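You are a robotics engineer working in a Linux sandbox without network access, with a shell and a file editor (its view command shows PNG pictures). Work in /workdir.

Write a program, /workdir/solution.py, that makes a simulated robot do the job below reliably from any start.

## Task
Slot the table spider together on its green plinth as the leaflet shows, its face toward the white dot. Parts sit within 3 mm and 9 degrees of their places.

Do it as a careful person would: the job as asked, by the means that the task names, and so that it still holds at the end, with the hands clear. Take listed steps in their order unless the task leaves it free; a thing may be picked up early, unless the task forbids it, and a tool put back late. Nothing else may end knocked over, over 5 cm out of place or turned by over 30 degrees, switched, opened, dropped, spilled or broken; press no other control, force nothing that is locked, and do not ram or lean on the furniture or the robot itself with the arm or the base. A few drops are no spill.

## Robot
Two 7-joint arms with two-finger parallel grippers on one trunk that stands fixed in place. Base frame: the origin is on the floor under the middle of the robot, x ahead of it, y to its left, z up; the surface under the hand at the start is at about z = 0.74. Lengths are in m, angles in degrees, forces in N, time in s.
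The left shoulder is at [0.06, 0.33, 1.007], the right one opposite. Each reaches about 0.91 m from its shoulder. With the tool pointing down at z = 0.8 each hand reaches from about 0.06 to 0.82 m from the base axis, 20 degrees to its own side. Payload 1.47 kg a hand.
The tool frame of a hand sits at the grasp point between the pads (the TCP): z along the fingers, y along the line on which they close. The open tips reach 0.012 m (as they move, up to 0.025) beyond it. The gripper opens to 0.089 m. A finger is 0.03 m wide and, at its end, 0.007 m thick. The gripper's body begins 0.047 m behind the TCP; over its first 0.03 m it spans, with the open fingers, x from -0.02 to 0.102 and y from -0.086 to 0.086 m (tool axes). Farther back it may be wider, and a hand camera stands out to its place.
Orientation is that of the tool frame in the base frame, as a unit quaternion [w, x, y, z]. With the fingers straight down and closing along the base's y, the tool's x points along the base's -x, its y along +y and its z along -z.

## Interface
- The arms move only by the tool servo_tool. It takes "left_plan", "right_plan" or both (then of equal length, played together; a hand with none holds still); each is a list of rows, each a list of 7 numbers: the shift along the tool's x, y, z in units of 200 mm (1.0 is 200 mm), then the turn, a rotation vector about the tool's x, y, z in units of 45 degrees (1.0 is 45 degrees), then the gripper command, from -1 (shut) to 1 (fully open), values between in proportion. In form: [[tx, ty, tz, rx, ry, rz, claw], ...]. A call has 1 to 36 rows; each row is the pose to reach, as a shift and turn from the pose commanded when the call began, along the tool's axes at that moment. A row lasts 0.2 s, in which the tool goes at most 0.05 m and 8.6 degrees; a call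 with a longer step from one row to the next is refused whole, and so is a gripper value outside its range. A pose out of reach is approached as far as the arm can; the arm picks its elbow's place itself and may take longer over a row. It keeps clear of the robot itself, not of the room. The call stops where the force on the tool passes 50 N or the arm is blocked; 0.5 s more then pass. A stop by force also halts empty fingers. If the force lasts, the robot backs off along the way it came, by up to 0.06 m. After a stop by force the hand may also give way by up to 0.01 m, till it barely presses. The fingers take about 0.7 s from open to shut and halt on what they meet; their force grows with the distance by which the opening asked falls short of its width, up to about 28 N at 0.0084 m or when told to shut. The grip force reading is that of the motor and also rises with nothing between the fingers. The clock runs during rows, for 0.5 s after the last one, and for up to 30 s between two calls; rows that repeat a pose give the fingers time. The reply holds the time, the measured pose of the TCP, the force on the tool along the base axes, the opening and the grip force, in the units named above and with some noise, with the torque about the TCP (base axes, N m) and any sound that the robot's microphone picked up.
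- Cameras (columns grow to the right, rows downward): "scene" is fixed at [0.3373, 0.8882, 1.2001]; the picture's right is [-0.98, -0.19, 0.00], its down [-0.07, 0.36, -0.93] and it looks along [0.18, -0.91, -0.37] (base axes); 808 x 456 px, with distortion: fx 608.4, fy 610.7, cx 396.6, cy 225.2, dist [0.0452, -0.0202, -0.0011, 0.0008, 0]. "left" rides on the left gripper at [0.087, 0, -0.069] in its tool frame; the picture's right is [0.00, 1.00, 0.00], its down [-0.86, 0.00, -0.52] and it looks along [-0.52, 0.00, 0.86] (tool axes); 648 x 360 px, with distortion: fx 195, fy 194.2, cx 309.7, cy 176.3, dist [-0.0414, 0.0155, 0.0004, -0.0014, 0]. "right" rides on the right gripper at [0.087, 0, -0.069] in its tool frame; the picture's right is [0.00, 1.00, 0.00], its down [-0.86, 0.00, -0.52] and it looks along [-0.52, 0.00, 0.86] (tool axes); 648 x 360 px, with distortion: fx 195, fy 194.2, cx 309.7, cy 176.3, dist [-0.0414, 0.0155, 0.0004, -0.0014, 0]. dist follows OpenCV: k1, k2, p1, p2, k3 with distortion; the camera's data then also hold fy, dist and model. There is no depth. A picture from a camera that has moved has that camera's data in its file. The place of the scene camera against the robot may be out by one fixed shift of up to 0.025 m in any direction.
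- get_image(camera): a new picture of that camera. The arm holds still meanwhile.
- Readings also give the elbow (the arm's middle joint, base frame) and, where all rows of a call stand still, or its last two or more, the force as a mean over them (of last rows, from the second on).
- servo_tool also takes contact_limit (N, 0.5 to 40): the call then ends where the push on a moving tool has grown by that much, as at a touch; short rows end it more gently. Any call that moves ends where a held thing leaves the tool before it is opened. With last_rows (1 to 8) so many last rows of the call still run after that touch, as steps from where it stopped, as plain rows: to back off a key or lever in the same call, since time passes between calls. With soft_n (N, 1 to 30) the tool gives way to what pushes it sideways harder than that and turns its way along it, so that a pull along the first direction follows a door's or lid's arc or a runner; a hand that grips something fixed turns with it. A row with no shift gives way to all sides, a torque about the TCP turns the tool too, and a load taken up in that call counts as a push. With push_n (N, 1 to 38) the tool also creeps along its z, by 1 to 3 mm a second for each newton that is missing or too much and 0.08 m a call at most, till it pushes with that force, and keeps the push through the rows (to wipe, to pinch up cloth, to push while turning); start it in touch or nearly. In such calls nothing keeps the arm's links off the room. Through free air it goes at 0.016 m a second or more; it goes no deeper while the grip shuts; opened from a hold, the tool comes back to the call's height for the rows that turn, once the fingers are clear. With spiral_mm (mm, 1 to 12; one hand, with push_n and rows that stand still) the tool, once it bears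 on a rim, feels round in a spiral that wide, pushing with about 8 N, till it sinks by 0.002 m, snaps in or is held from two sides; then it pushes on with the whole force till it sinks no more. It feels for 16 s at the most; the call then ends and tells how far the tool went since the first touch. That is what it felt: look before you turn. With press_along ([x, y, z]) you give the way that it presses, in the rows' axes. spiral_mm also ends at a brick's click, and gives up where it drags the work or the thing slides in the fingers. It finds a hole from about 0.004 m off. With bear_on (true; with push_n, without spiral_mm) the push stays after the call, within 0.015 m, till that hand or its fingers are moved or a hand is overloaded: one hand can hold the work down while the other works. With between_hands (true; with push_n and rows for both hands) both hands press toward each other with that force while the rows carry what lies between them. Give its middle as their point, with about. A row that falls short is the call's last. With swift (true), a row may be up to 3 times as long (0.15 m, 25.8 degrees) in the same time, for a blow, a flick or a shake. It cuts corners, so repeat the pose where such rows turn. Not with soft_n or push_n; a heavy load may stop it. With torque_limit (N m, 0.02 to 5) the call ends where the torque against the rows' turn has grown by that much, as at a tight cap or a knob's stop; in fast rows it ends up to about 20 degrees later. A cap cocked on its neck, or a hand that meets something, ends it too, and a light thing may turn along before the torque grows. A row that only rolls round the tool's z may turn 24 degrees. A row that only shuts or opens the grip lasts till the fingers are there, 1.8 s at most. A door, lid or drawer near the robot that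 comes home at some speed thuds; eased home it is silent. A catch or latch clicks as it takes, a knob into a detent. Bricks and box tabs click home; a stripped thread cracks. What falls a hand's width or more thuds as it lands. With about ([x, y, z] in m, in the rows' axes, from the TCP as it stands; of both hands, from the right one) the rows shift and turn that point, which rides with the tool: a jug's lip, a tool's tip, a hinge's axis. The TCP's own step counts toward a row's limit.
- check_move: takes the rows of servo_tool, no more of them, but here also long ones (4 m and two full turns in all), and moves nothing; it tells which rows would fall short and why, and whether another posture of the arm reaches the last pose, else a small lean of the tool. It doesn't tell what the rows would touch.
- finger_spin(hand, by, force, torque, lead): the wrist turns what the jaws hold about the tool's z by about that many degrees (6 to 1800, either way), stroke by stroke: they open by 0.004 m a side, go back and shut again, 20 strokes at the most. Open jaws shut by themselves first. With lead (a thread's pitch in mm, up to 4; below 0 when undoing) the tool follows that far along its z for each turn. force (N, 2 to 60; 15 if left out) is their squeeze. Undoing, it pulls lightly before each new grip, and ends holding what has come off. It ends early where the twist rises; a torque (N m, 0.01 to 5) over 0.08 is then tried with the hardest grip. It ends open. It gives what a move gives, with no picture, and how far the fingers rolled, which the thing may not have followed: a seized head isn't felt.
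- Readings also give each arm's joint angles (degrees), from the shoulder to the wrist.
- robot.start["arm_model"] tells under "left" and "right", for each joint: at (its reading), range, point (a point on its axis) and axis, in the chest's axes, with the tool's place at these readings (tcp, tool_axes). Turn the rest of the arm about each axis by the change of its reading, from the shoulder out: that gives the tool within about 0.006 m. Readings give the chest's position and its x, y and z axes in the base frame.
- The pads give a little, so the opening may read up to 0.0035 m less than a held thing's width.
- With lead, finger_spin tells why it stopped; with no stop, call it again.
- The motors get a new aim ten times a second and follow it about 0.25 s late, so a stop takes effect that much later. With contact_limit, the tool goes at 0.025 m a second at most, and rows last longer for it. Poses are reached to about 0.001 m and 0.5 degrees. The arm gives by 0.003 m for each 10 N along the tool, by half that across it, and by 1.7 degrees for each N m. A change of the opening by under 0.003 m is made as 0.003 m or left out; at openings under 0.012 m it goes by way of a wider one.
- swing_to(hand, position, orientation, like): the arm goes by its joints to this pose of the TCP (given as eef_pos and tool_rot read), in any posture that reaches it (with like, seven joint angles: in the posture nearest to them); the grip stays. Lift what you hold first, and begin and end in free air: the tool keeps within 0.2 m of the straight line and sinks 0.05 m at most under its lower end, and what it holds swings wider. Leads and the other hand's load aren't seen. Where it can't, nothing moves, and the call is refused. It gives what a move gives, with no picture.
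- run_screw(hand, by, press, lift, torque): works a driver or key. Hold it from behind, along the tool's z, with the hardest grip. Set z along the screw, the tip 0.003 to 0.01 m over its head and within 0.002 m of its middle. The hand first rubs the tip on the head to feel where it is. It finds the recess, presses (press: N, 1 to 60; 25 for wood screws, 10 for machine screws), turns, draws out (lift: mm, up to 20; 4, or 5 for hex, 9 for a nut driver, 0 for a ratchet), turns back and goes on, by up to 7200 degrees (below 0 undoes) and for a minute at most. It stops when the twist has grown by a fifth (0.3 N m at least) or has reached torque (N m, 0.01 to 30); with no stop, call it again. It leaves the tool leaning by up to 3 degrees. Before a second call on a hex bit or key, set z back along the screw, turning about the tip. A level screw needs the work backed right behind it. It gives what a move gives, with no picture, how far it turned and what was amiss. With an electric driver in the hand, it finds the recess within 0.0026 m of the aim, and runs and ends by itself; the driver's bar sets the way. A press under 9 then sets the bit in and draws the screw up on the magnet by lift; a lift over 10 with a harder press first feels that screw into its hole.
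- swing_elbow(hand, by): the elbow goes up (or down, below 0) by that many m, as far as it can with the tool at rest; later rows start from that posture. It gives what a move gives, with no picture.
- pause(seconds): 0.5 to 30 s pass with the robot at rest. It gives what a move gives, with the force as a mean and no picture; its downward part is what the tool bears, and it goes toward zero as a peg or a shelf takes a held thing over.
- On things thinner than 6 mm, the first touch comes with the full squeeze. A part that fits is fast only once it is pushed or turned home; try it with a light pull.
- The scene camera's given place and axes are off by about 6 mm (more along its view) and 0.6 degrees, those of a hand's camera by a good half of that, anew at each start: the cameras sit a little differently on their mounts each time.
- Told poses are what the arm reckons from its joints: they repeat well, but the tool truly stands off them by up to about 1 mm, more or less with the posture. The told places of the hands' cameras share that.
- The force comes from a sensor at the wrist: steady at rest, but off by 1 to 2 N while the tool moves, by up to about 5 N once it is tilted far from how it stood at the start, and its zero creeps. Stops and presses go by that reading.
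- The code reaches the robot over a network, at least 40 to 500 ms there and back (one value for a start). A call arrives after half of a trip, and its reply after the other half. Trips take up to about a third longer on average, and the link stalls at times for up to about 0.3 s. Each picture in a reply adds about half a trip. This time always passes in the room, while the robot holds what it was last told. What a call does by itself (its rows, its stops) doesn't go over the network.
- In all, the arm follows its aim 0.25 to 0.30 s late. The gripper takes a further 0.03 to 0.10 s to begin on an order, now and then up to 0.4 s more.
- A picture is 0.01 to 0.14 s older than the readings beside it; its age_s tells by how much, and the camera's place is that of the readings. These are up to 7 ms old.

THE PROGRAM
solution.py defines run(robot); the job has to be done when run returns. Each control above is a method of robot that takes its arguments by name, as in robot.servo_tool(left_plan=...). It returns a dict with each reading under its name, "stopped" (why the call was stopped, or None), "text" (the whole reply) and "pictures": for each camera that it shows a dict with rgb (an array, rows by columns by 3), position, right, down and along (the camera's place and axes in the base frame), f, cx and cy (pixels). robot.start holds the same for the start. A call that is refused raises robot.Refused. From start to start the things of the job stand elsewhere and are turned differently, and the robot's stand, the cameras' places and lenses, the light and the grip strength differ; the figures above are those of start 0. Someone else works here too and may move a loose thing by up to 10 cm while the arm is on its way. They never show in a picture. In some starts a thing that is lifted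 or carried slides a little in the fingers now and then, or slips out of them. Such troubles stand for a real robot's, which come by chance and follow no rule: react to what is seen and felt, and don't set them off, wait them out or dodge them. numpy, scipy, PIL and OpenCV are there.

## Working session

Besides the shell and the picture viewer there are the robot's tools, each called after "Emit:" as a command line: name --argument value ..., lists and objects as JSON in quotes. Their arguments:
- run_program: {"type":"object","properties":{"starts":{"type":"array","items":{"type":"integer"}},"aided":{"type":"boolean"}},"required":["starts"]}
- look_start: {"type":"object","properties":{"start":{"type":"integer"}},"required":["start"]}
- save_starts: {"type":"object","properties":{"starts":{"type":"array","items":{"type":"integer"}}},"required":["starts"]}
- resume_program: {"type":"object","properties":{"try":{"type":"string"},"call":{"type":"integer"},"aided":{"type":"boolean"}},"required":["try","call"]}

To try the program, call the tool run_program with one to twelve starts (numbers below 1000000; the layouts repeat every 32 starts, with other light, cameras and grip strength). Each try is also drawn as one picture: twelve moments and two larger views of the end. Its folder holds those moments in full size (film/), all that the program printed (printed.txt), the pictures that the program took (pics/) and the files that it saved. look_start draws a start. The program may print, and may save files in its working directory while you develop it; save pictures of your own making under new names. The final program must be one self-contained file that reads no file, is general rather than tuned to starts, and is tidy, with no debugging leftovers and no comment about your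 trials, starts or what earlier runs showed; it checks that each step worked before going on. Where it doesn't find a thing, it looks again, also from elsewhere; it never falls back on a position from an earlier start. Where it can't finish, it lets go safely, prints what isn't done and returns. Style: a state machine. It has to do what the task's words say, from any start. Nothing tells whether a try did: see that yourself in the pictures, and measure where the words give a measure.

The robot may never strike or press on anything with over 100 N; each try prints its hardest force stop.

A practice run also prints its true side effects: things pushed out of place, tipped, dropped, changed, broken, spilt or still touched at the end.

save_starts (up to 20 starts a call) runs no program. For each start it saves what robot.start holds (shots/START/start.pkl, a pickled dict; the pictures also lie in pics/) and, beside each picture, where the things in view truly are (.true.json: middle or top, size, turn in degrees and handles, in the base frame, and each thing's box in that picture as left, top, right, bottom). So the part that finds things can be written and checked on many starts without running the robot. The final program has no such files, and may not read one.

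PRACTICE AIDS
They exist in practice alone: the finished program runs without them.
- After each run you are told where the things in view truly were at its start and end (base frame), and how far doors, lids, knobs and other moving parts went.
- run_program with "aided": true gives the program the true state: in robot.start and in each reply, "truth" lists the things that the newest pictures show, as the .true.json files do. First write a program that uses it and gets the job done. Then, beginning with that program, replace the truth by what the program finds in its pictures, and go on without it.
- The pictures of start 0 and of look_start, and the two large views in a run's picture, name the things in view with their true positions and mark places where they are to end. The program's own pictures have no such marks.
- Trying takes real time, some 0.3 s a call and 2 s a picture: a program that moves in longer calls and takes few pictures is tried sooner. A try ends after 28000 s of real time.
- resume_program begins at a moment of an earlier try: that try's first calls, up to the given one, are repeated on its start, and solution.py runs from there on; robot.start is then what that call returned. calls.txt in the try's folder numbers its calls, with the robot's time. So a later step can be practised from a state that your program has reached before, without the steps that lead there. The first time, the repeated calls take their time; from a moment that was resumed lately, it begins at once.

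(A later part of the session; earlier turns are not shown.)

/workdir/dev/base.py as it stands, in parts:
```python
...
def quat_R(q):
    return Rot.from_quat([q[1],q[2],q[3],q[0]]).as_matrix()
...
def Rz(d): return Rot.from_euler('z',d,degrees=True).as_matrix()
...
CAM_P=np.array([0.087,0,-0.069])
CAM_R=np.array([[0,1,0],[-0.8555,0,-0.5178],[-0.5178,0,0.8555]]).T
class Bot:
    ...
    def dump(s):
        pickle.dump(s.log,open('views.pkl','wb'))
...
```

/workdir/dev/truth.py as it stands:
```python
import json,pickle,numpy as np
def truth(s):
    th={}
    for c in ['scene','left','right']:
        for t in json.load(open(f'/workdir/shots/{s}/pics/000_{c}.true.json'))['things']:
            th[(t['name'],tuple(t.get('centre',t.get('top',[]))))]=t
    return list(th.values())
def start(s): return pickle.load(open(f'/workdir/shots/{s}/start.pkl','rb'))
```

View /workdir/dev/a.png

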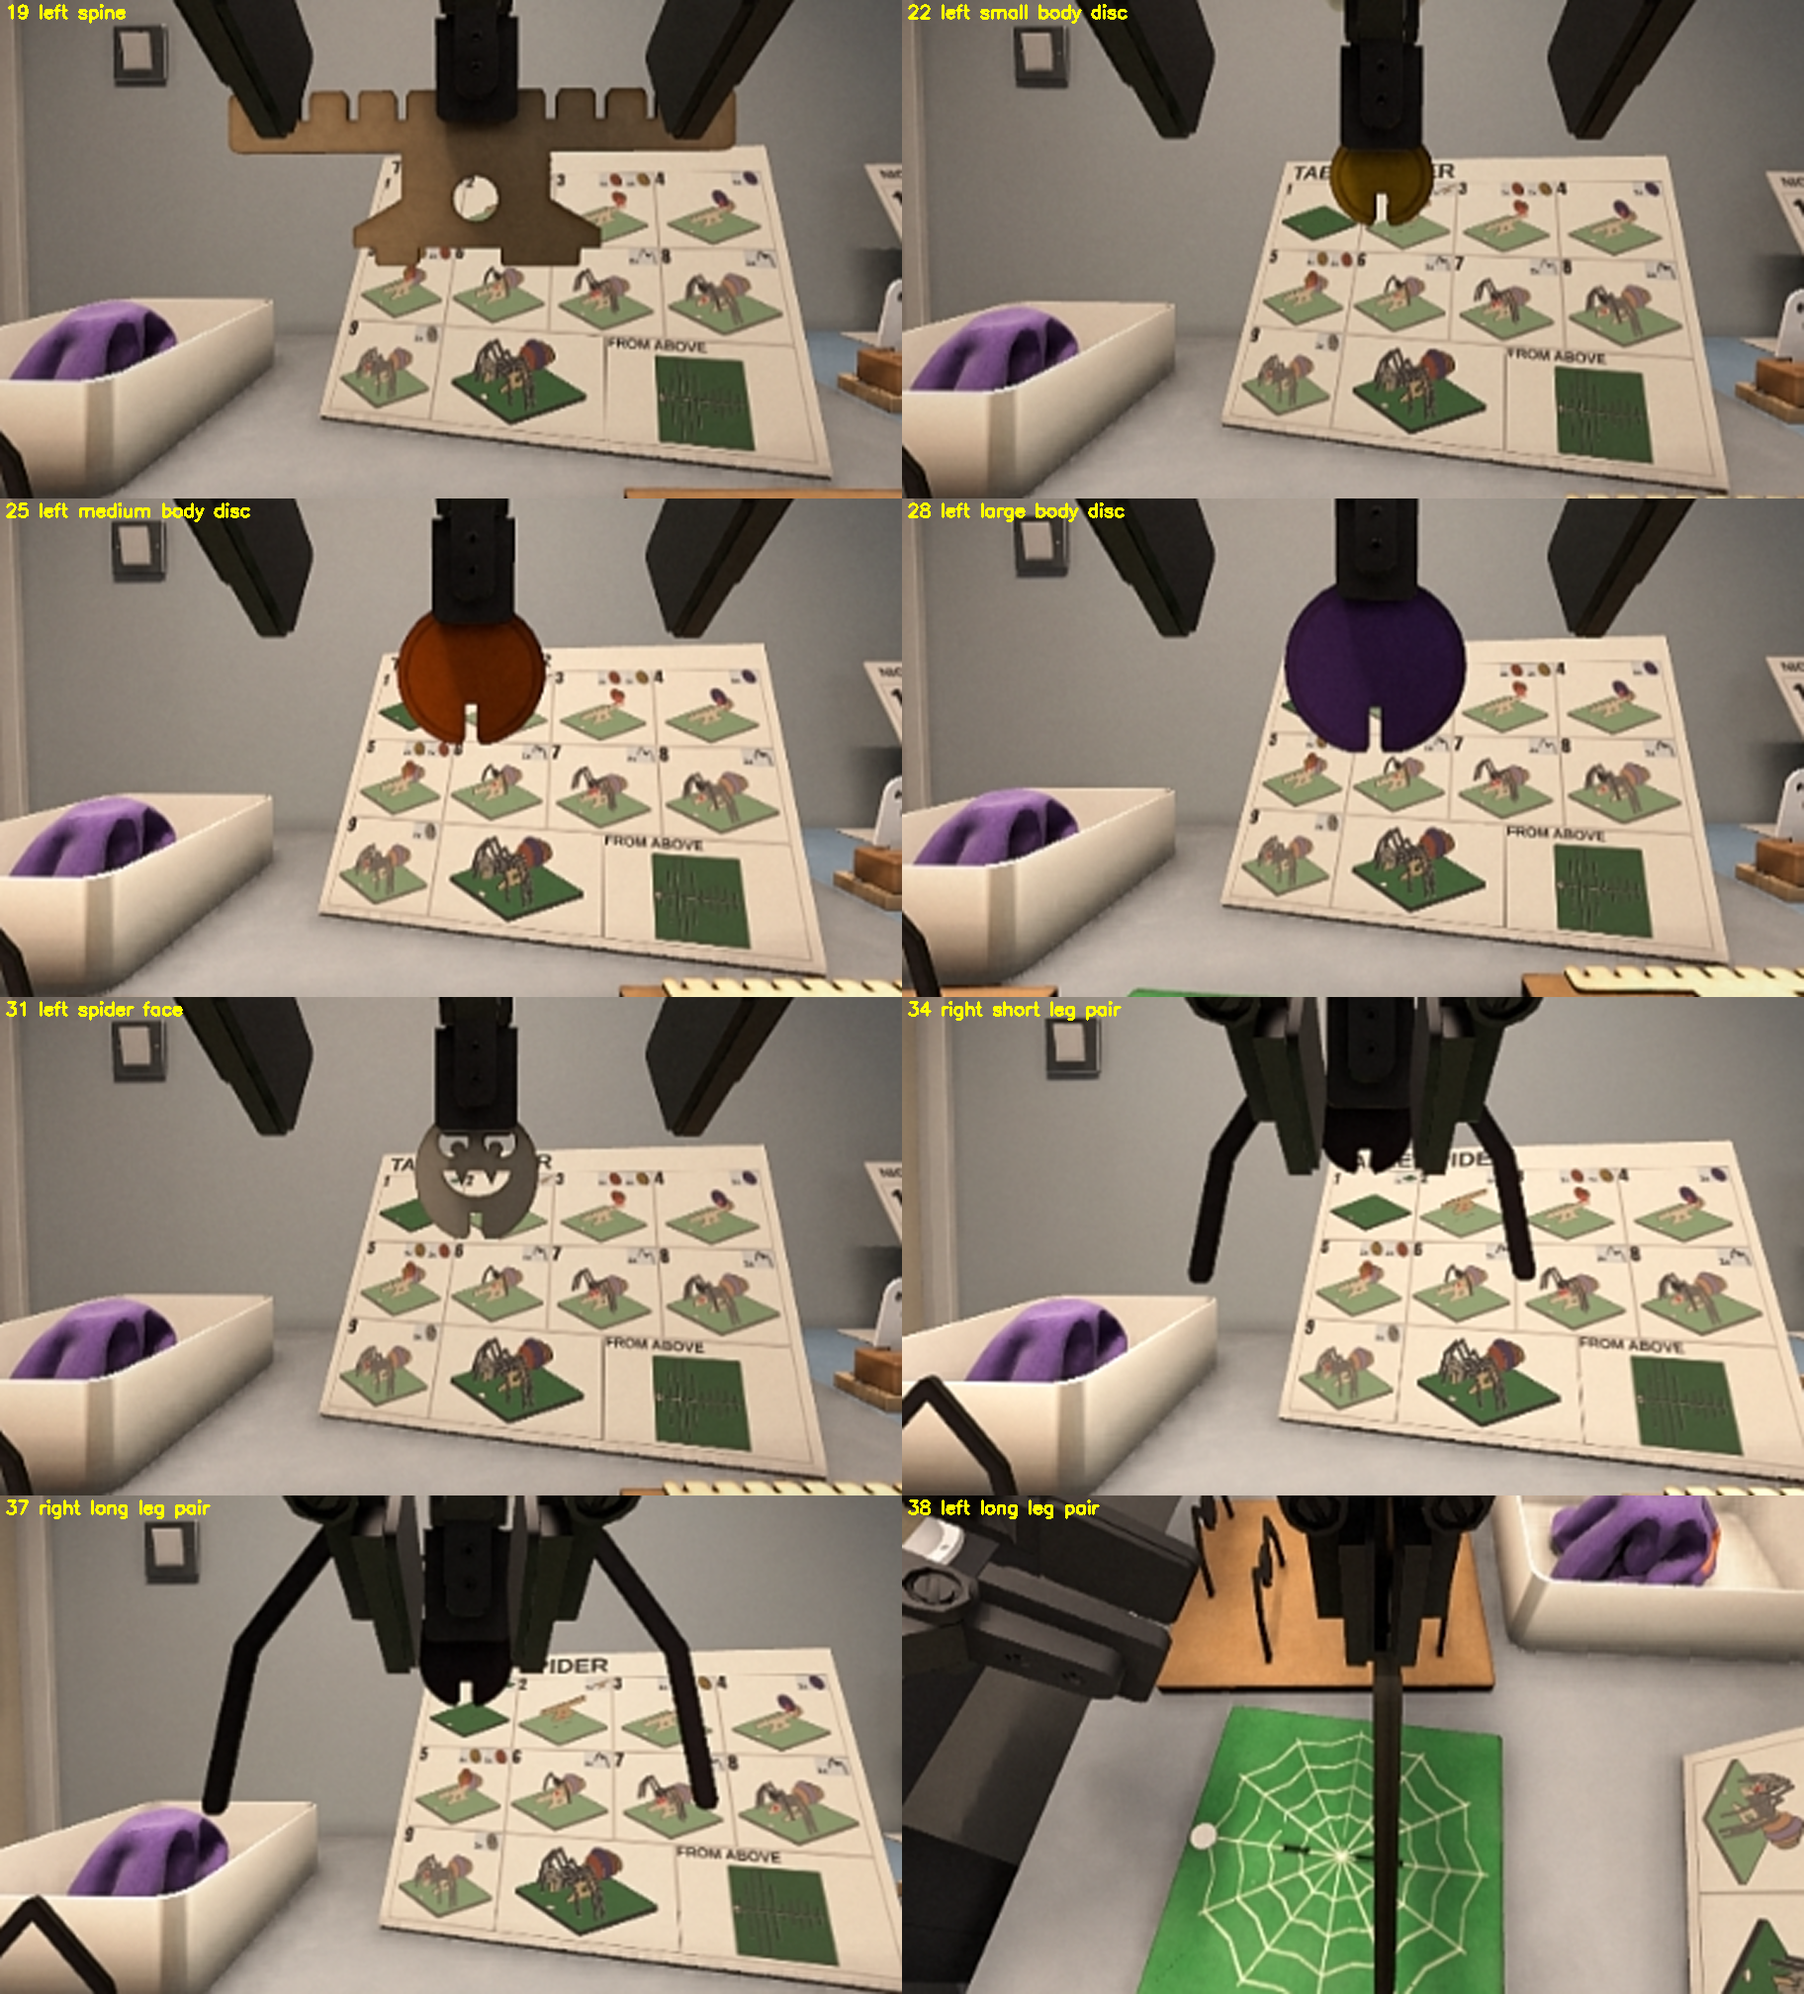

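```bash
cd /workdir; cat > dev/vis0.py <<'E'
import numpy as np, cv2, pickle
from scipy.spatial.transform import Rotation as Rot
from scipy.optimize import least_squares
from scipy.ndimage import map_coordinates
from base import *
np.set_printoptions(precision=4,suppress=True,linewidth=160)
def campose(v,m):
    R=np.array([v['right'],v['down'],v['along']]).T
    R=Rot.from_matrix(R).as_matrix()
    return np.array(v['position'])+R@m[:3],R@Rot.from_rotvec(m[3:]).as_matrix()
def proj(v,P,m=np.zeros(6)):
    p,R=campose(v,m); X=(np.atleast_2d(P)-p)@R
    x=X[:,0]/X[:,2]; y=X[:,1]/X[:,2]; k1,k2,p1,p2,k3=v['dist']; r2=x*x+y*y
    g=1+k1*r2+k2*r2*r2+k3*r2**3
    return np.c_[v['f']*(x*g+2*p1*x*y+p2*(r2+2*x*x))+v['cx'],v['fy']*(y*g+p1*(r2+2*y*y)+2*p2*x*y)+v['cy']]
def toolpose(v):
    p,R=campose(v,np.zeros(6)); Rt=R@CAM_R.T
    return p-Rt@CAM_P,Rt
def rect(v,o,ex,ey,xr,yr,s,m):
    X,Y=np.meshgrid(np.arange(xr[0],xr[1],1/s),np.arange(yr[1],yr[0],-1/s))
    uv=proj(v,o+(X.reshape(-1,1)*ex+Y.reshape(-1,1)*ey)/1000,m).astype(np.float32).reshape(*X.shape,2)
    return cv2.remap(v['rgb'][:,:,::-1].copy(),uv[...,0],uv[...,1],cv2.INTER_CUBIC)
def grid(im,xr,yr,s,step=10):
    im=im.copy(); o=im.copy()
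    for x in range(int(np.ceil(xr[0]/step))*step,xr[1],step):
        u=int(round((x-xr[0])*s)); cv2.line(o,(u,0),(u,im.shape[0]),(255,255,0),1); cv2.putText(im,str(x),(u+2,12),0,0.4,(0,0,255),1)
    for y in range(int(np.ceil(yr[0]/step))*step,yr[1],step):
        u=int(round((yr[1]-y)*s)); cv2.line(o,(0,u),(im.shape[1],u),(255,255,0),1); cv2.putText(im,str(y),(2,u-2),0,0.4,(0,0,255),1)
    return cv2.addWeighted(im,0.7,o,0.3,0)
E
cat > dev/cal0.py <<'E'
from vis0 import *
V=pickle.load(open('/workdir/runs/007_start2/views.pkl','rb'))
for v in V[:3]+V[9:11]:
    h=v['cam']; R=quat_R(v['reading'][h+'_tool_rot']); p=np.array(v['reading'][h+'_eef_pos'])
    print(R.T@(v['position']-p), R.T@v['along'], R.T@v['right'])
t=np.linspace(-0.1,0.1,41); pts=[];tan=[]
for k in range(4):
    Rk=Rz(90*k); pts+= [Rk@[0.11,a,0] for a in t]; tan+=[Rk@[0,1,0]]*len(t)
pts=np.array(pts);tan=np.array(tan)
def world(x,P): return P@Rz(x[3]).T+x[:3]
out={}
for cam in ('right','left'):
  x=np.r_[0.577,0.023,0.755,-95,np.zeros(6),0]
  VV=[v for v in V if v['tag']=='cal' and v['cam']==cam]
  for it,rad in enumerate((12,6,3,2,2)):
    obs=[]
    for v in VV:
        im=v['rgb'].astype(float); G=im[...,1]-0.5*(im[...,0]+im[...,2]); L=im@[.3,.59,.11]
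        uv=proj(v,world(x,pts),x[4:10]); d=proj(v,world(x,pts+tan*1e-3),x[4:10])-uv; d/=np.linalg.norm(d,axis=1)[:,None]
        o=proj(v,world(x,pts*1.01),x[4:10])-uv; n=np.c_[d[:,1],-d[:,0]]; n*=np.sign((n*o).sum(1))[:,None]
        s=np.arange(-rad-1,rad+1.01,0.25); q=uv[:,None]+s[None,:,None]*n[:,None]
        pr=map_coordinates(G,[q[...,1],q[...,0]],order=3,mode='nearest')
        g=pr[:,:-4]-pr[:,4:]
        if it>=3:
            pl=map_coordinates(L,[q[...,1],q[...,0]],order=3,mode='nearest'); ok0=g.max(1)>8; g=np.abs(pl[:,:-4]-pl[:,4:])*ok0[:,None]
        k=np.clip(g.argmax(1),1,g.shape[1]-2); i=np.arange(len(k))
        a,b,c=g[i,k-1],g[i,k],g[i,k+1]; off=s[k+2]+0.25*np.clip(0.5*(a-c)/(a-2*b+c-1e-9),-1,1)
        ok=(b>10)&(uv[:,0]>5)&(uv[:,0]<642)&(uv[:,1]>5)&(uv[:,1]<320)&~((uv[:,1]>205)&(np.abs(uv[:,0]-310)>65))
        obs.append((v,pts[ok],(uv+off[:,None]*n)[ok],n[ok]))
    f=lambda x:np.concatenate([((proj(v,world(x,P*(1+x[10])),x[4:10])-q)*n).sum(1) for v,P,q,n in obs]+[[x[10]*1e4]])
    r=least_squares(f,x,loss='soft_l1',f_scale=0.3,x_scale=[1e-3]*3+[.1]+[1e-3]*7); x=r.x
    print(cam,len(r.fun),np.median(np.abs(r.fun)),x)
  print([round(float(np.median(np.abs(((proj(v,world(x,P),x[4:10])-q)*n).sum(1)))),2) for v,P,q,n in obs])
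  out[cam]=x
pickle.dump(out,open('cal2.pkl','wb'))
x=out['right']; xr=(-120,120); yr=(-120,120)
a=rect(V[0],x[:3],Rz(x[3])[:,0],Rz(x[3])[:,1],xr,yr,4,x[4:10])
b=np.vstack([grid(rect(V[i],x[:3],Rz(x[3])[:,1],-Rz(x[3])[:,0],(-50,50),(-12,12),10,x[4:10]),(-50,50),(-12,12),10) for i in (1,3,5,7)])
cv2.imwrite('a.png',np.hstack([grid(a,xr,yr,4,20),b]))
E
cd dev; python3 cal0.py
```

```text
Traceback (most recent call last):
  File "/workdir/dev/cal0.py", line 4, in <module>
    h=v['cam']; R=quat_R(v['reading'][h+'_tool_rot']); p=np.array(v['reading'][h+'_eef_pos'])
                         ~~~~~~~~~~~~^^^^^^^^^^^^^^^
KeyError: 'right_tool_rot'
```

View /workdir/dev/a.png

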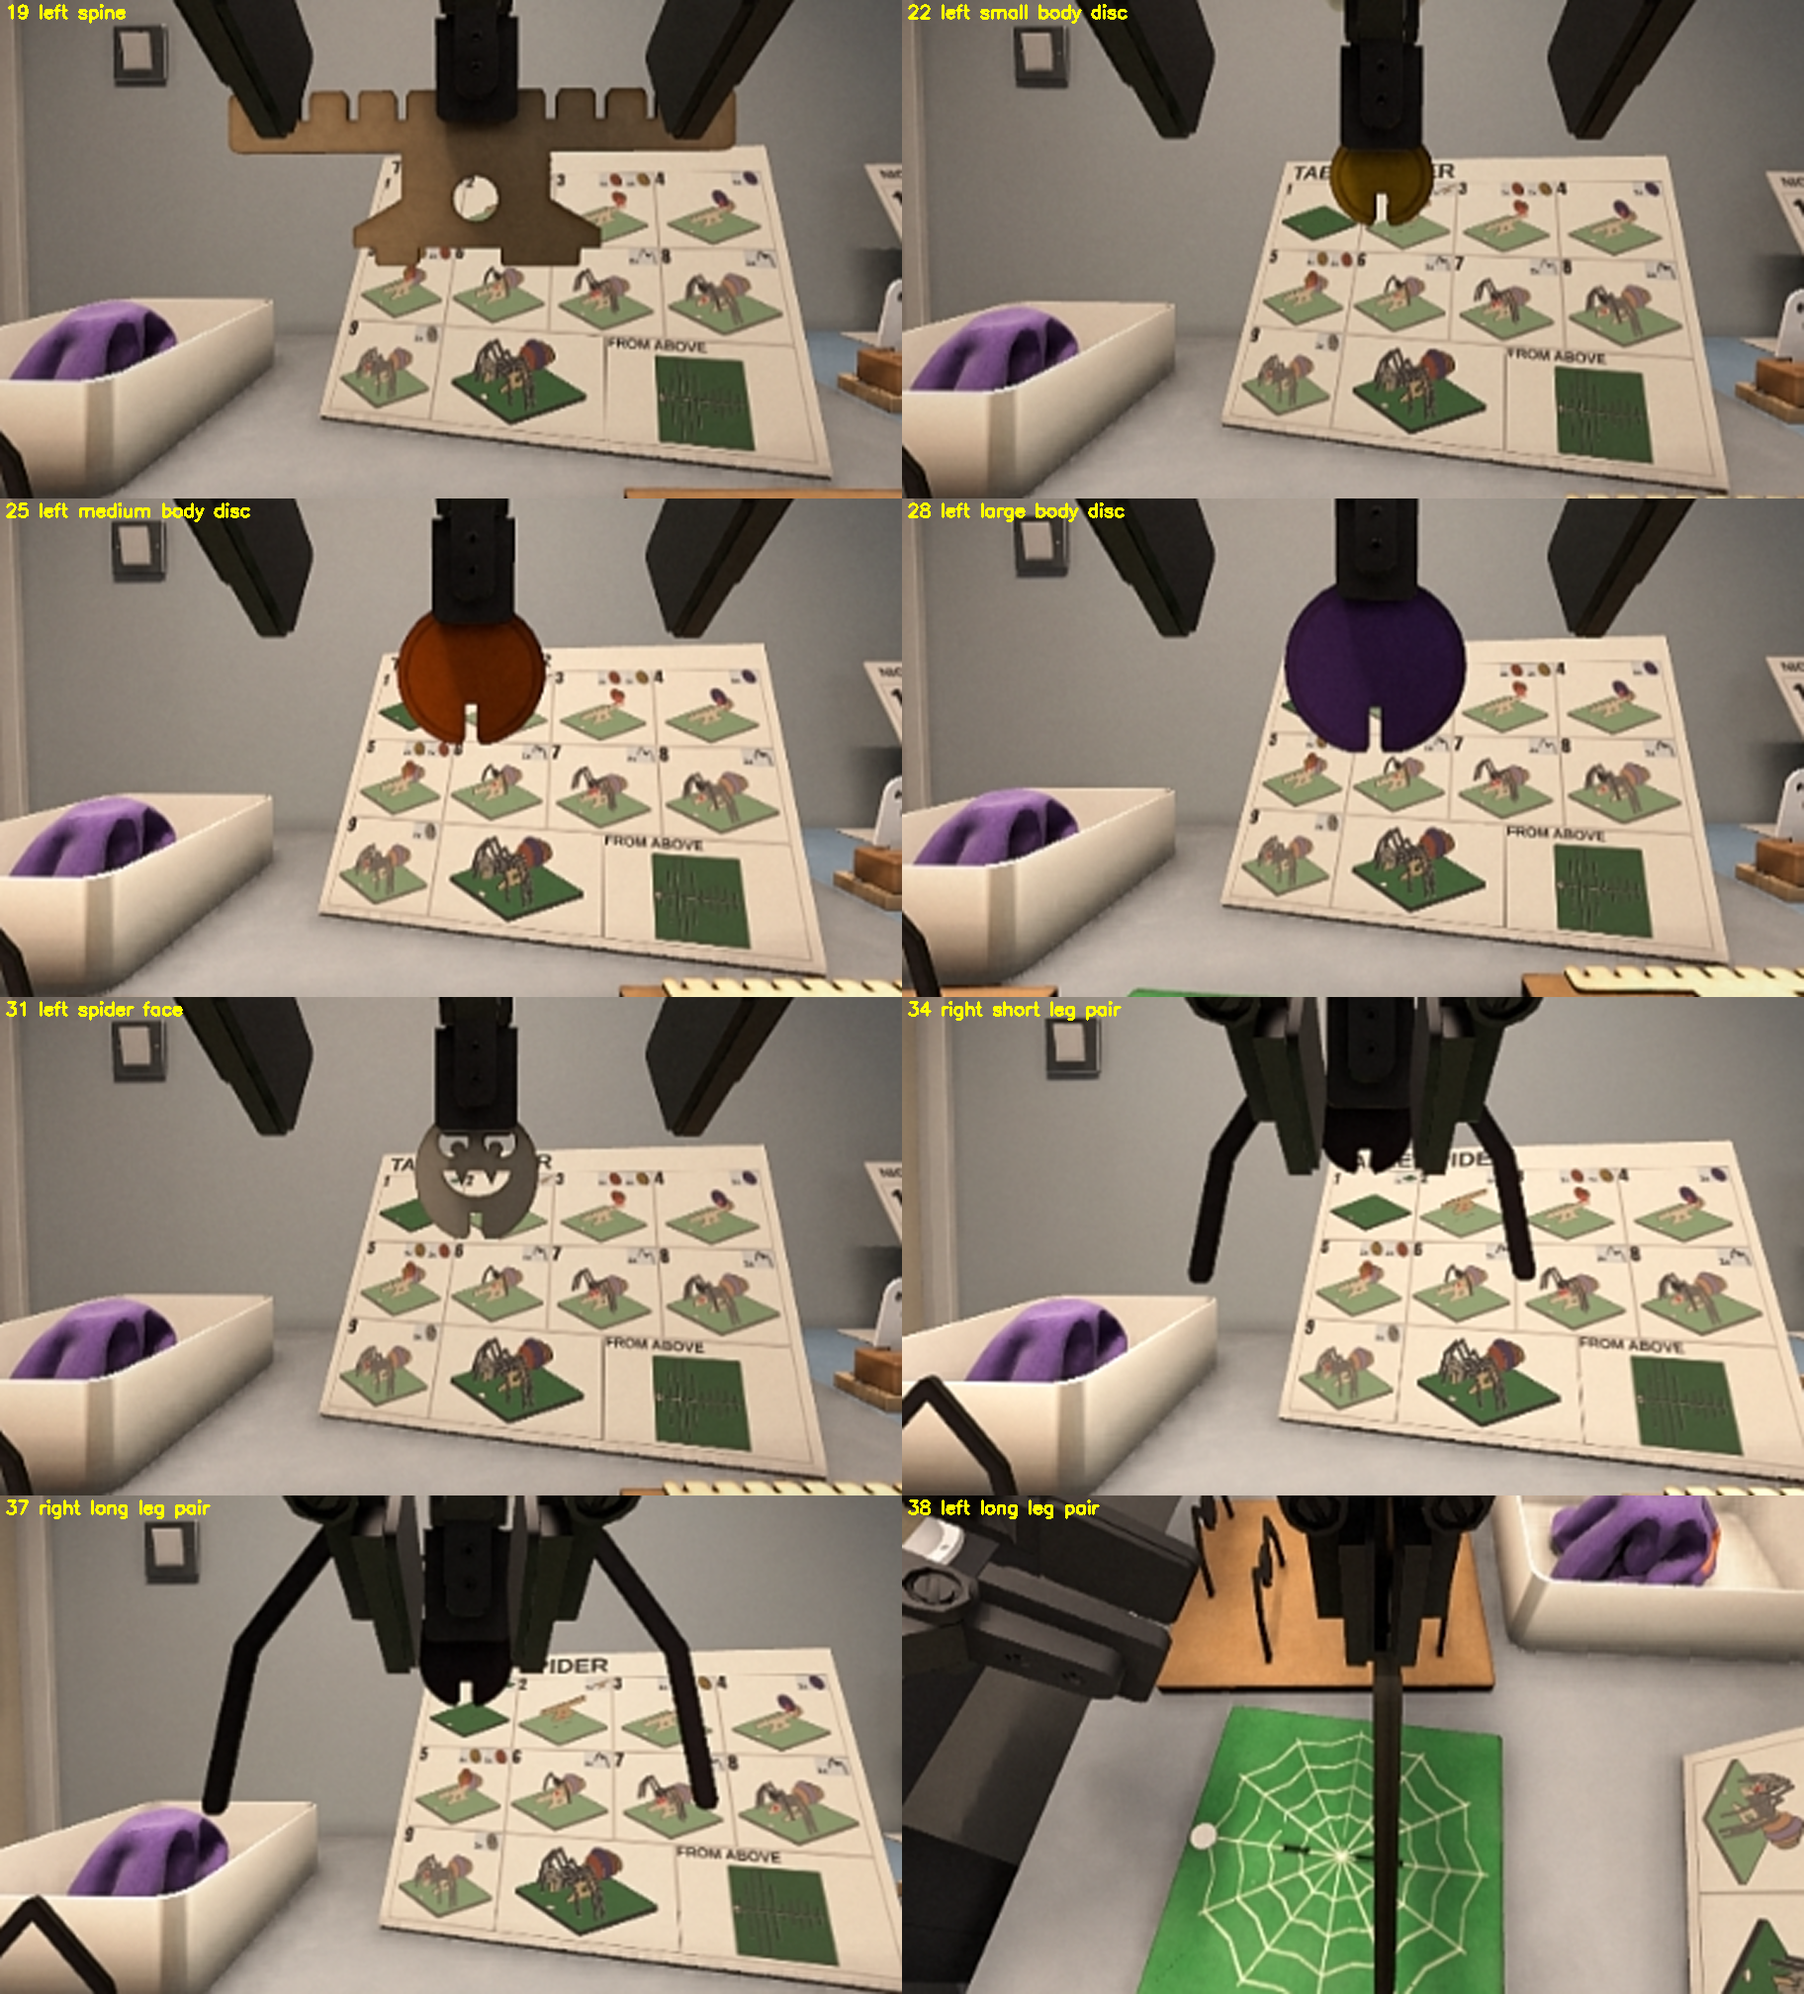

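```bash
cd /workdir/dev; python3 - <<'E'
s=open('cal0.py').read()
s=s.replace("""    h=v['cam']; R=quat_R(v['reading'][h+'_tool_rot']); p=np.array(v['reading'][h+'_eef_pos'])
    print(R.T@(v['position']-p), R.T@v['along'], R.T@v['right'])""","""    print(v['reading'].keys(),toolpose(v)[0],v['dist'],v['cx'],v['cy'])""")
open('cal0.py','w').write(s)
E
python3 cal0.py; python3 - <<'E'
from truth import *
from base import *
np.set_printoptions(precision=5,suppress=True)
o=[]
for s in range(32):
    d=start(s)
    for h in ('left','right'):
        m=d['arm_model'][h]; R=np.array(m['tool_axes']).T; v=d['pictures'][h]
        R=quat_R(d[h+'_tool_rot'])
        o.append(np.r_[R.T@(v['position']-d[h+'_eef_pos']),R.T@v['along'],v['f'],v['fy'],v['cx'],v['cy'],v['dist']])
o=np.array(o); print(o.mean(0)); print(o.std(0))
E
```

```text
dict_keys(['stopped', 'text', 'taken', 'truth']) [0.5678 0.0249 0.918 ] [-0.0414  0.0155  0.0004 -0.0014  0.    ] 309.7 176.3
dict_keys(['stopped', 'text', 'taken', 'truth']) [0.5789 0.0234 0.8475] [-0.0414  0.0155  0.0004 -0.0014  0.    ] 309.7 176.3
dict_keys(['stopped', 'text', 'taken', 'truth']) [0.5779 0.033  0.9181] [-0.0414  0.0155  0.0004 -0.0014  0.    ] 309.7 176.3
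dict_keys(['stopped', 'text', 'taken', 'truth']) [0.567  0.0223 0.9178] [-0.0414  0.0155  0.0004 -0.0014  0.    ] 309.7 176.3
dict_keys(['stopped', 'text', 'taken', 'truth']) [0.5772 0.0226 0.8473] [-0.0414  0.0155  0.0004 -0.0014  0.    ] 309.7 176.3
right 1169 0.14890085467018865 [  0.5781   0.024    0.7508 -94.3497  -0.0022   0.0014   0.0096  -0.0066   0.0071  -0.0014   0.    ]
right 1212 0.14944142798920076 [  0.578    0.024    0.751  -94.1753  -0.0025   0.0021   0.0097  -0.0047   0.0088  -0.0032  -0.    ]
right 1208 0.15202124799595457 [  0.578    0.024    0.751  -94.1856  -0.0025   0.0021   0.0098  -0.0048   0.0087  -0.003   -0.    ]
right 1209 0.14459255726174805 [  0.5781   0.0239   0.7518 -94.2099  -0.0026   0.0025   0.0098  -0.0037   0.0089  -0.0025   0.    ]
right 1207 0.14731036791797572 [  0.5781   0.0239   0.7518 -94.2093  -0.0026   0.0025   0.0098  -0.0037   0.0089  -0.0026   0.    ]
[0.22, 0.13, 0.15, 0.17, 0.12, 0.14, 0.21, 0.13, 0.09]
left 1289 0.1439408633717647 [  0.577    0.0227   0.7516 -94.6787   0.0029  -0.0002  -0.003   -0.0023  -0.0024   0.0004  -0.    ]
left 1304 0.14988582469694778 [  0.577    0.0227   0.7517 -94.6883   0.0028  -0.0003  -0.0031  -0.0024  -0.0022   0.0004  -0.    ]
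left 1304 0.15030591883636607 [  0.577    0.0227   0.7517 -94.6882   0.0028  -0.0003  -0.0031  -0.0024  -0.0022   0.0004  -0.    ]
left 1306 0.14670841022965755 [  0.5771   0.0226   0.7523 -94.7265   0.0027   0.0001  -0.0029  -0.0011  -0.002    0.0015   0.    ]
left 1305 0.14689206761632478 [  0.5771   0.0226   0.7523 -94.7267   0.0027   0.0001  -0.0029  -0.0011  -0.002    0.0015   0.    ]
[0.12, 0.15, 0.18, 0.28, 0.19, 0.1, 0.12, 0.18, 0.1]
[  0.08665   0.00001  -0.06959  -0.51719   0.00007   0.85588 195.
 194.2     309.7     176.3      -0.0414    0.0155    0.0004   -0.0014
   0.     ]
[0.00069 0.00049 0.00071 0.00087 0.0011  0.00054 0.      0.      0.
 0.      0.      0.      0.      0.      0.     ]
```

View /workdir/dev/a.png

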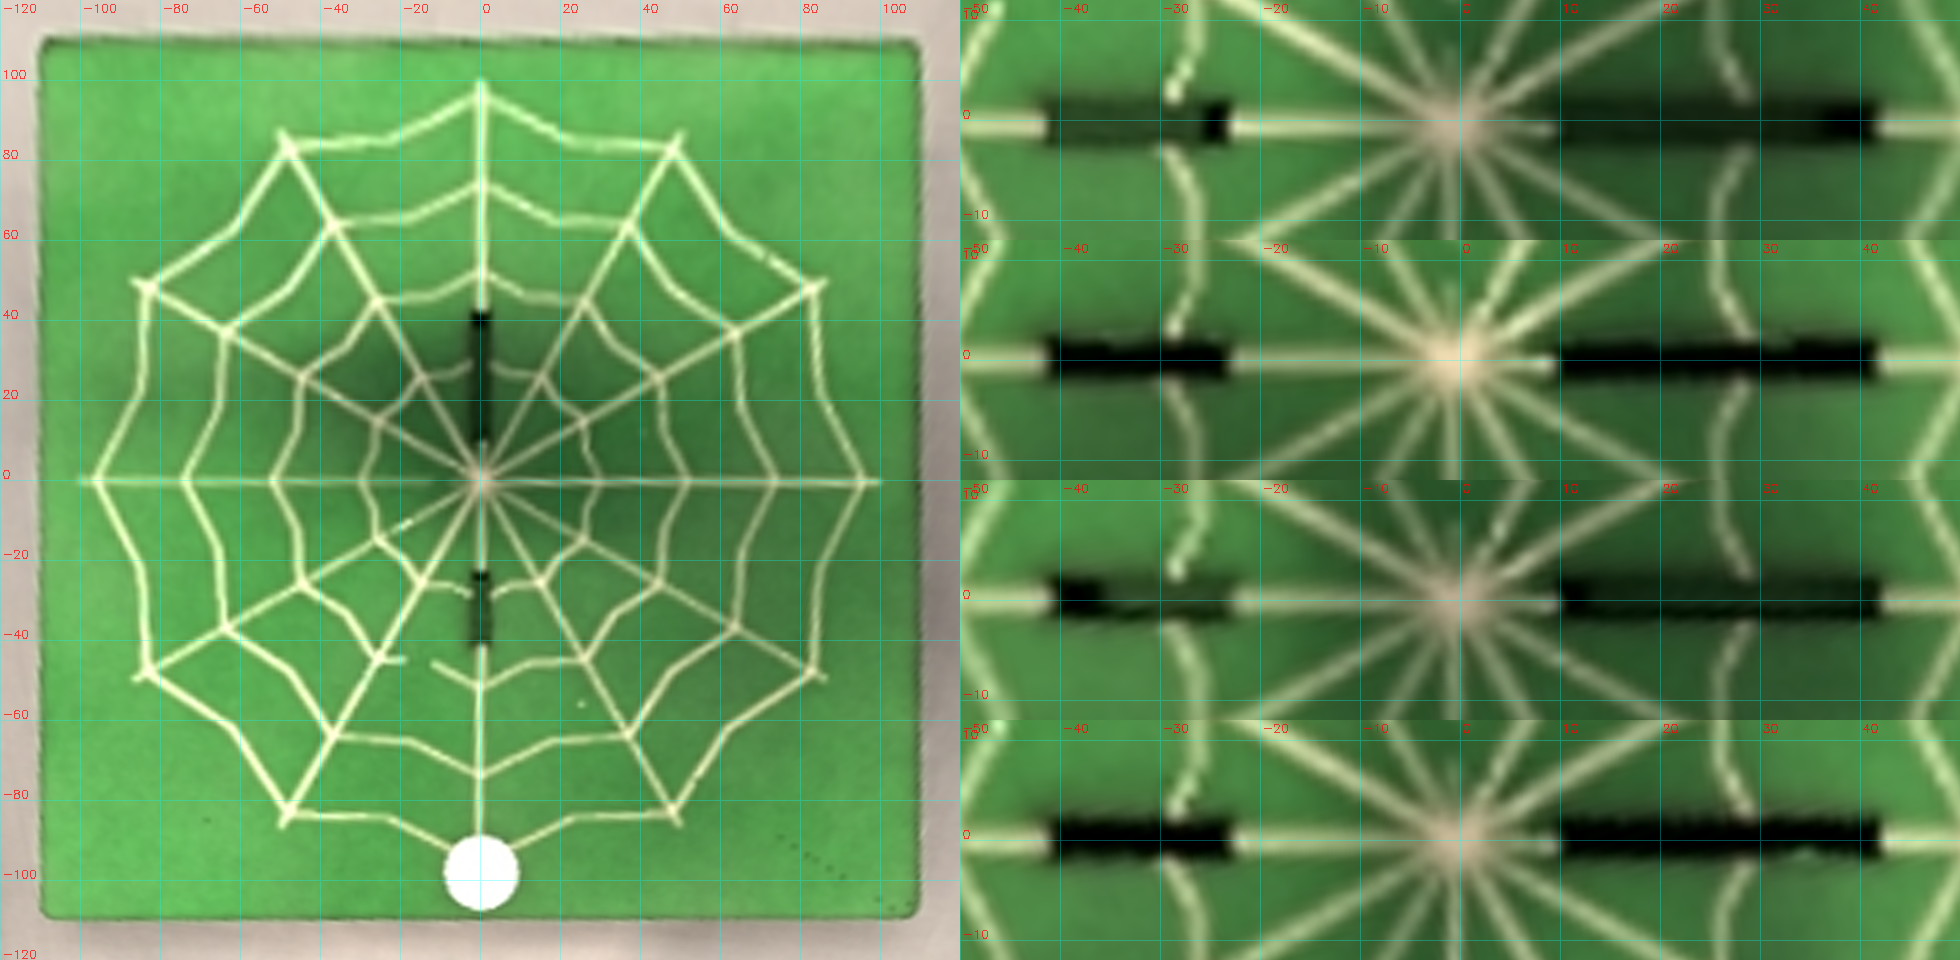

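```bash
cd /workdir/dev; python3 - <<'E'
from vis0 import *
from truth import *
import re
V=pickle.load(open('/workdir/runs/007_start2/views.pkl','rb'))
L=[l for l in open('/workdir/runs/007_start2/printed.txt') if l.startswith('move')]
def pos(l):
    a=re.findall(r'\[([^\]]*)\]',l); return np.array(a[0].split(),float)+np.array(a[1].split(),float)/1000
idx=[1,2,4,5,7,8,10,11,15]
for v,i in zip(V[:9],idx):
    p,R=toolpose(v); print(R.T@(p-pos(L[i]))*1000)
for s in (0,1,2,3):
  d=start(s)
  for h in ('left','right'):
    p,R=toolpose(d['pictures'][h]); print(s,h,R.T@(p-d[h+'_eef_pos'])*1000, np.degrees(Rot.from_matrix(R.T@quat_R(d[h+'_tool_rot'])).as_rotvec()))
E
```

```text
[-1.1462  0.2735 -1.3223]
[-0.8288  0.1621 -0.1792]
[-0.4067  0.8496 -0.5849]
[ 0.0341  0.9882 -0.2828]
[ 0.3932 -0.0131 -0.2705]
[ 0.5194  0.4184 -0.1831]
[-0.153  -0.4883 -0.5935]
[-0.6425 -0.539  -0.3206]
[-0.3879  0.2577 -0.2893]
0 left [-0.2002 -0.9158 -0.5016] [-0.023   0.0001 -0.1323]
0 right [-0.6189 -0.045  -0.5238] [ 0.0225  0.0157 -0.1142]
1 left [ 0.1407  0.0327 -0.5493] [ 0.048  -0.0334 -0.0169]
1 right [-0.9848 -0.6037 -0.6815] [ 0.0495 -0.0128 -0.0426]
2 left [-0.1995 -0.3714 -0.7004] [0.0411 0.     0.0519]
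2 right [-0.7062  0.1721 -0.7319] [ 0.0592 -0.027  -0.0301]
3 left [-0.5535 -0.2709 -0.5423] [-0.012  -0.0383 -0.0373]
3 right [-0.6246  0.5291 -0.8068] [ 0.0005 -0.0619 -0.0957]
```

```bash
cd /workdir/dev; cat > r1.py <<'E'
from vis0 import *
V=pickle.load(open('/workdir/runs/007_start2/views.pkl','rb')); C=pickle.load(open('cal2.pkl','rb'))
def rr(i,j,xr,yr,s,gam=0.6):
    p,R=toolpose(V[j]); v=V[i]
    n=R[:,1]*np.sign(R[:,1]@(v['position']-p))
    ex=np.cross([0,0,1],n)
    im=rect(v,p+n*0.002,ex,-R[:,2],xr,yr,s,C[v['cam']][4:10])
    im=(255*(im/255.)**gam).astype(np.uint8)
    return grid(im,xr,yr,s,10)
a=rr(19,20,(-110,110),(-90,0),8)
b=np.hstack([rr(i,i+1,(-40,40),(-92,-8),5.5) for i in (22,25,28,31)])
cv2.imwrite('a.png',np.vstack([a,b]))
E
python3 r1.py
```

```text
(no output)
```

View /workdir/dev/a.png

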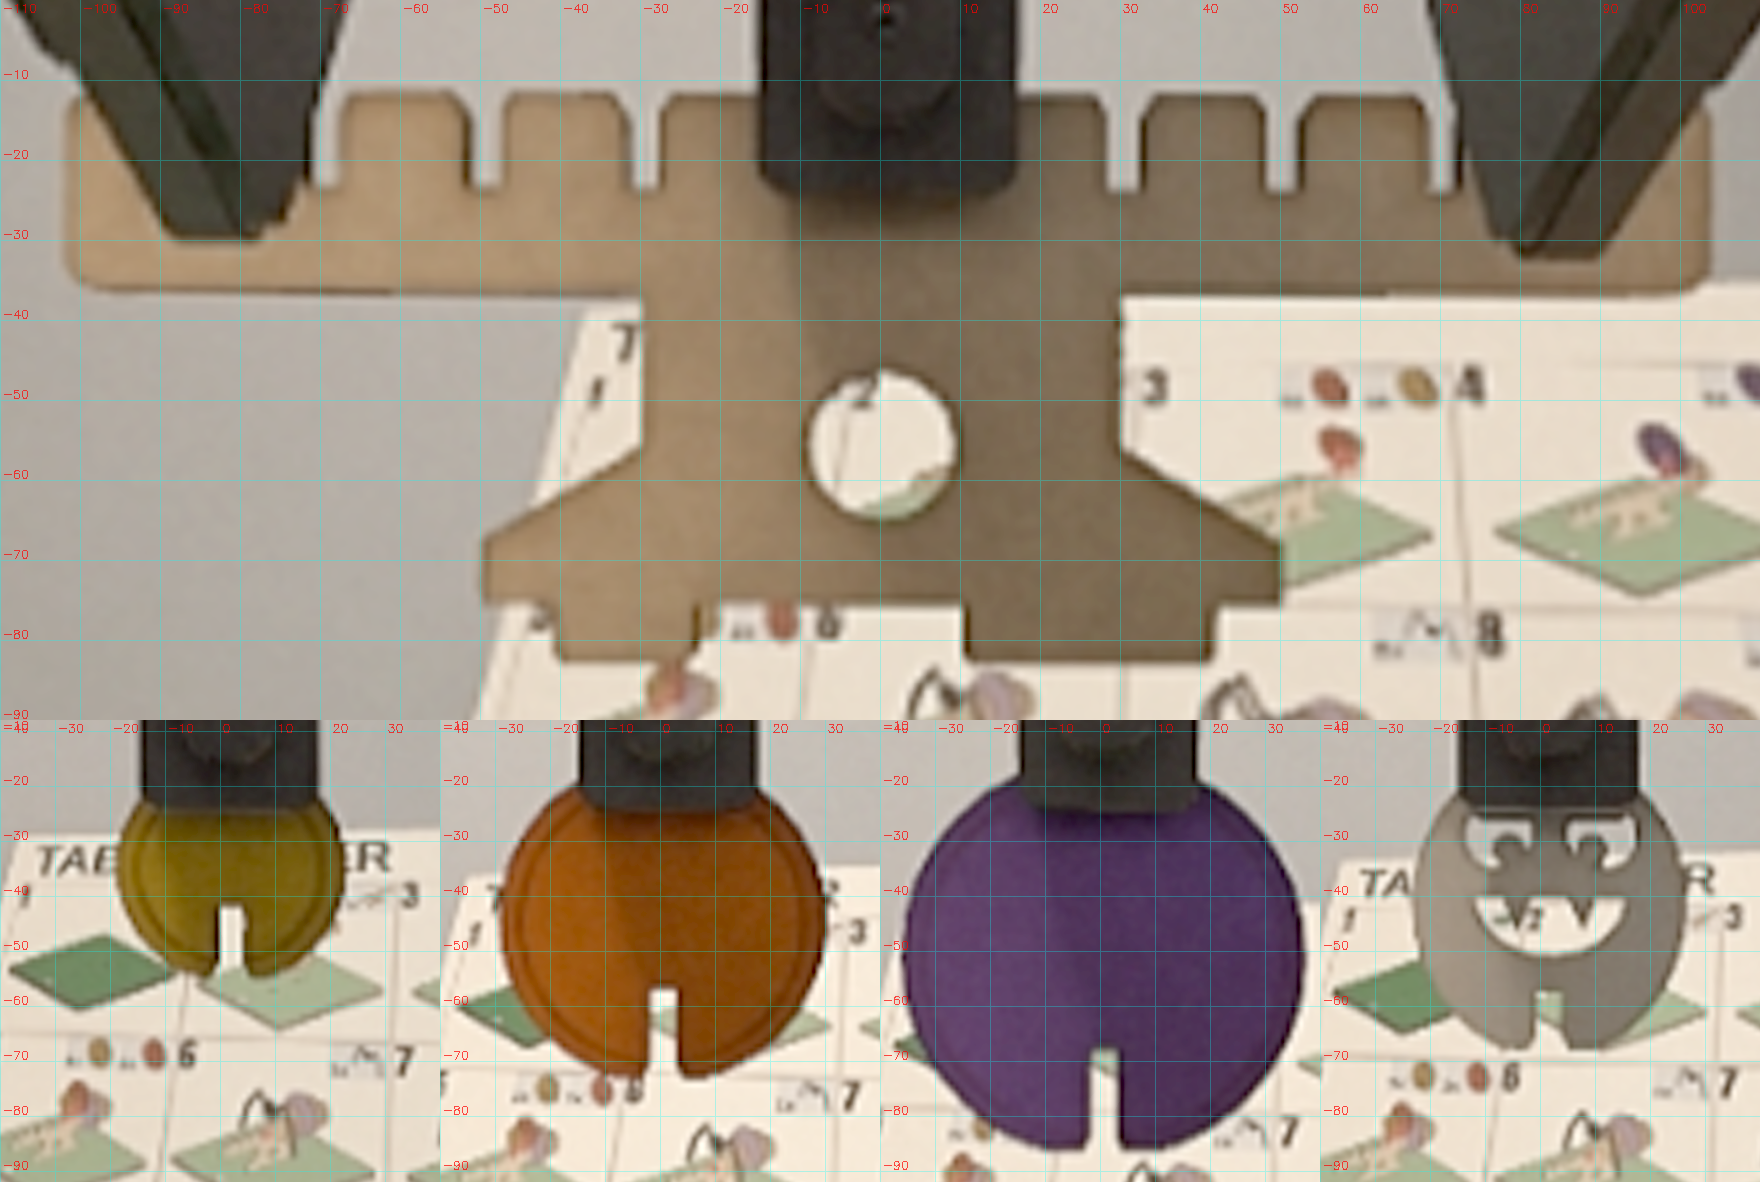

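```bash
cd /workdir/dev; cat > r2.py <<'E'
from vis0 import *
V=pickle.load(open('/workdir/runs/007_start2/views.pkl','rb')); C=pickle.load(open('cal2.pkl','rb'))
W=pickle.load(open('/workdir/runs/006_start2/views.pkl','rb'))
def g(im,gam=0.6): return (255*(im/255.)**gam).astype(np.uint8)
def rr(i,j,xr,yr,s):
    p,R=toolpose(V[j]); v=V[i]
    n=R[:,1]*np.sign(R[:,1]@(v['position']-p))
    ex=np.cross([0,0,1],n)
    o=p+n*0.002-R[:,2]*(0.744-0.835)
    return grid(g(rect(v,o,ex,-R[:,2],xr,yr,s,C[v['cam']][4:10])),xr,yr,s,10)
def rk(i,c,xr,yr,s):
    ex=Rz(-87)[:,0]; n=-Rz(-87)[:,1]
    return grid(g(rect(W[i],np.r_[c,0.744]+n*0.002,ex,np.array([0,0,1]),xr,yr,s,C['left'][4:10])),xr,yr,s,10)
a=np.hstack([rr(34,35,(-70,70),(-5,115),5),rr(37,38,(-105,105),(-5,115),5)])
b=np.hstack([rk(7,[0.426,0.327],(-70,70),(-5,115),5),rk(9,[0.563,0.295],(-105,105),(-5,115),5)])
cv2.imwrite('a.png',np.vstack([a,b]))
E
python3 r2.py
```

```text
(no output)
```

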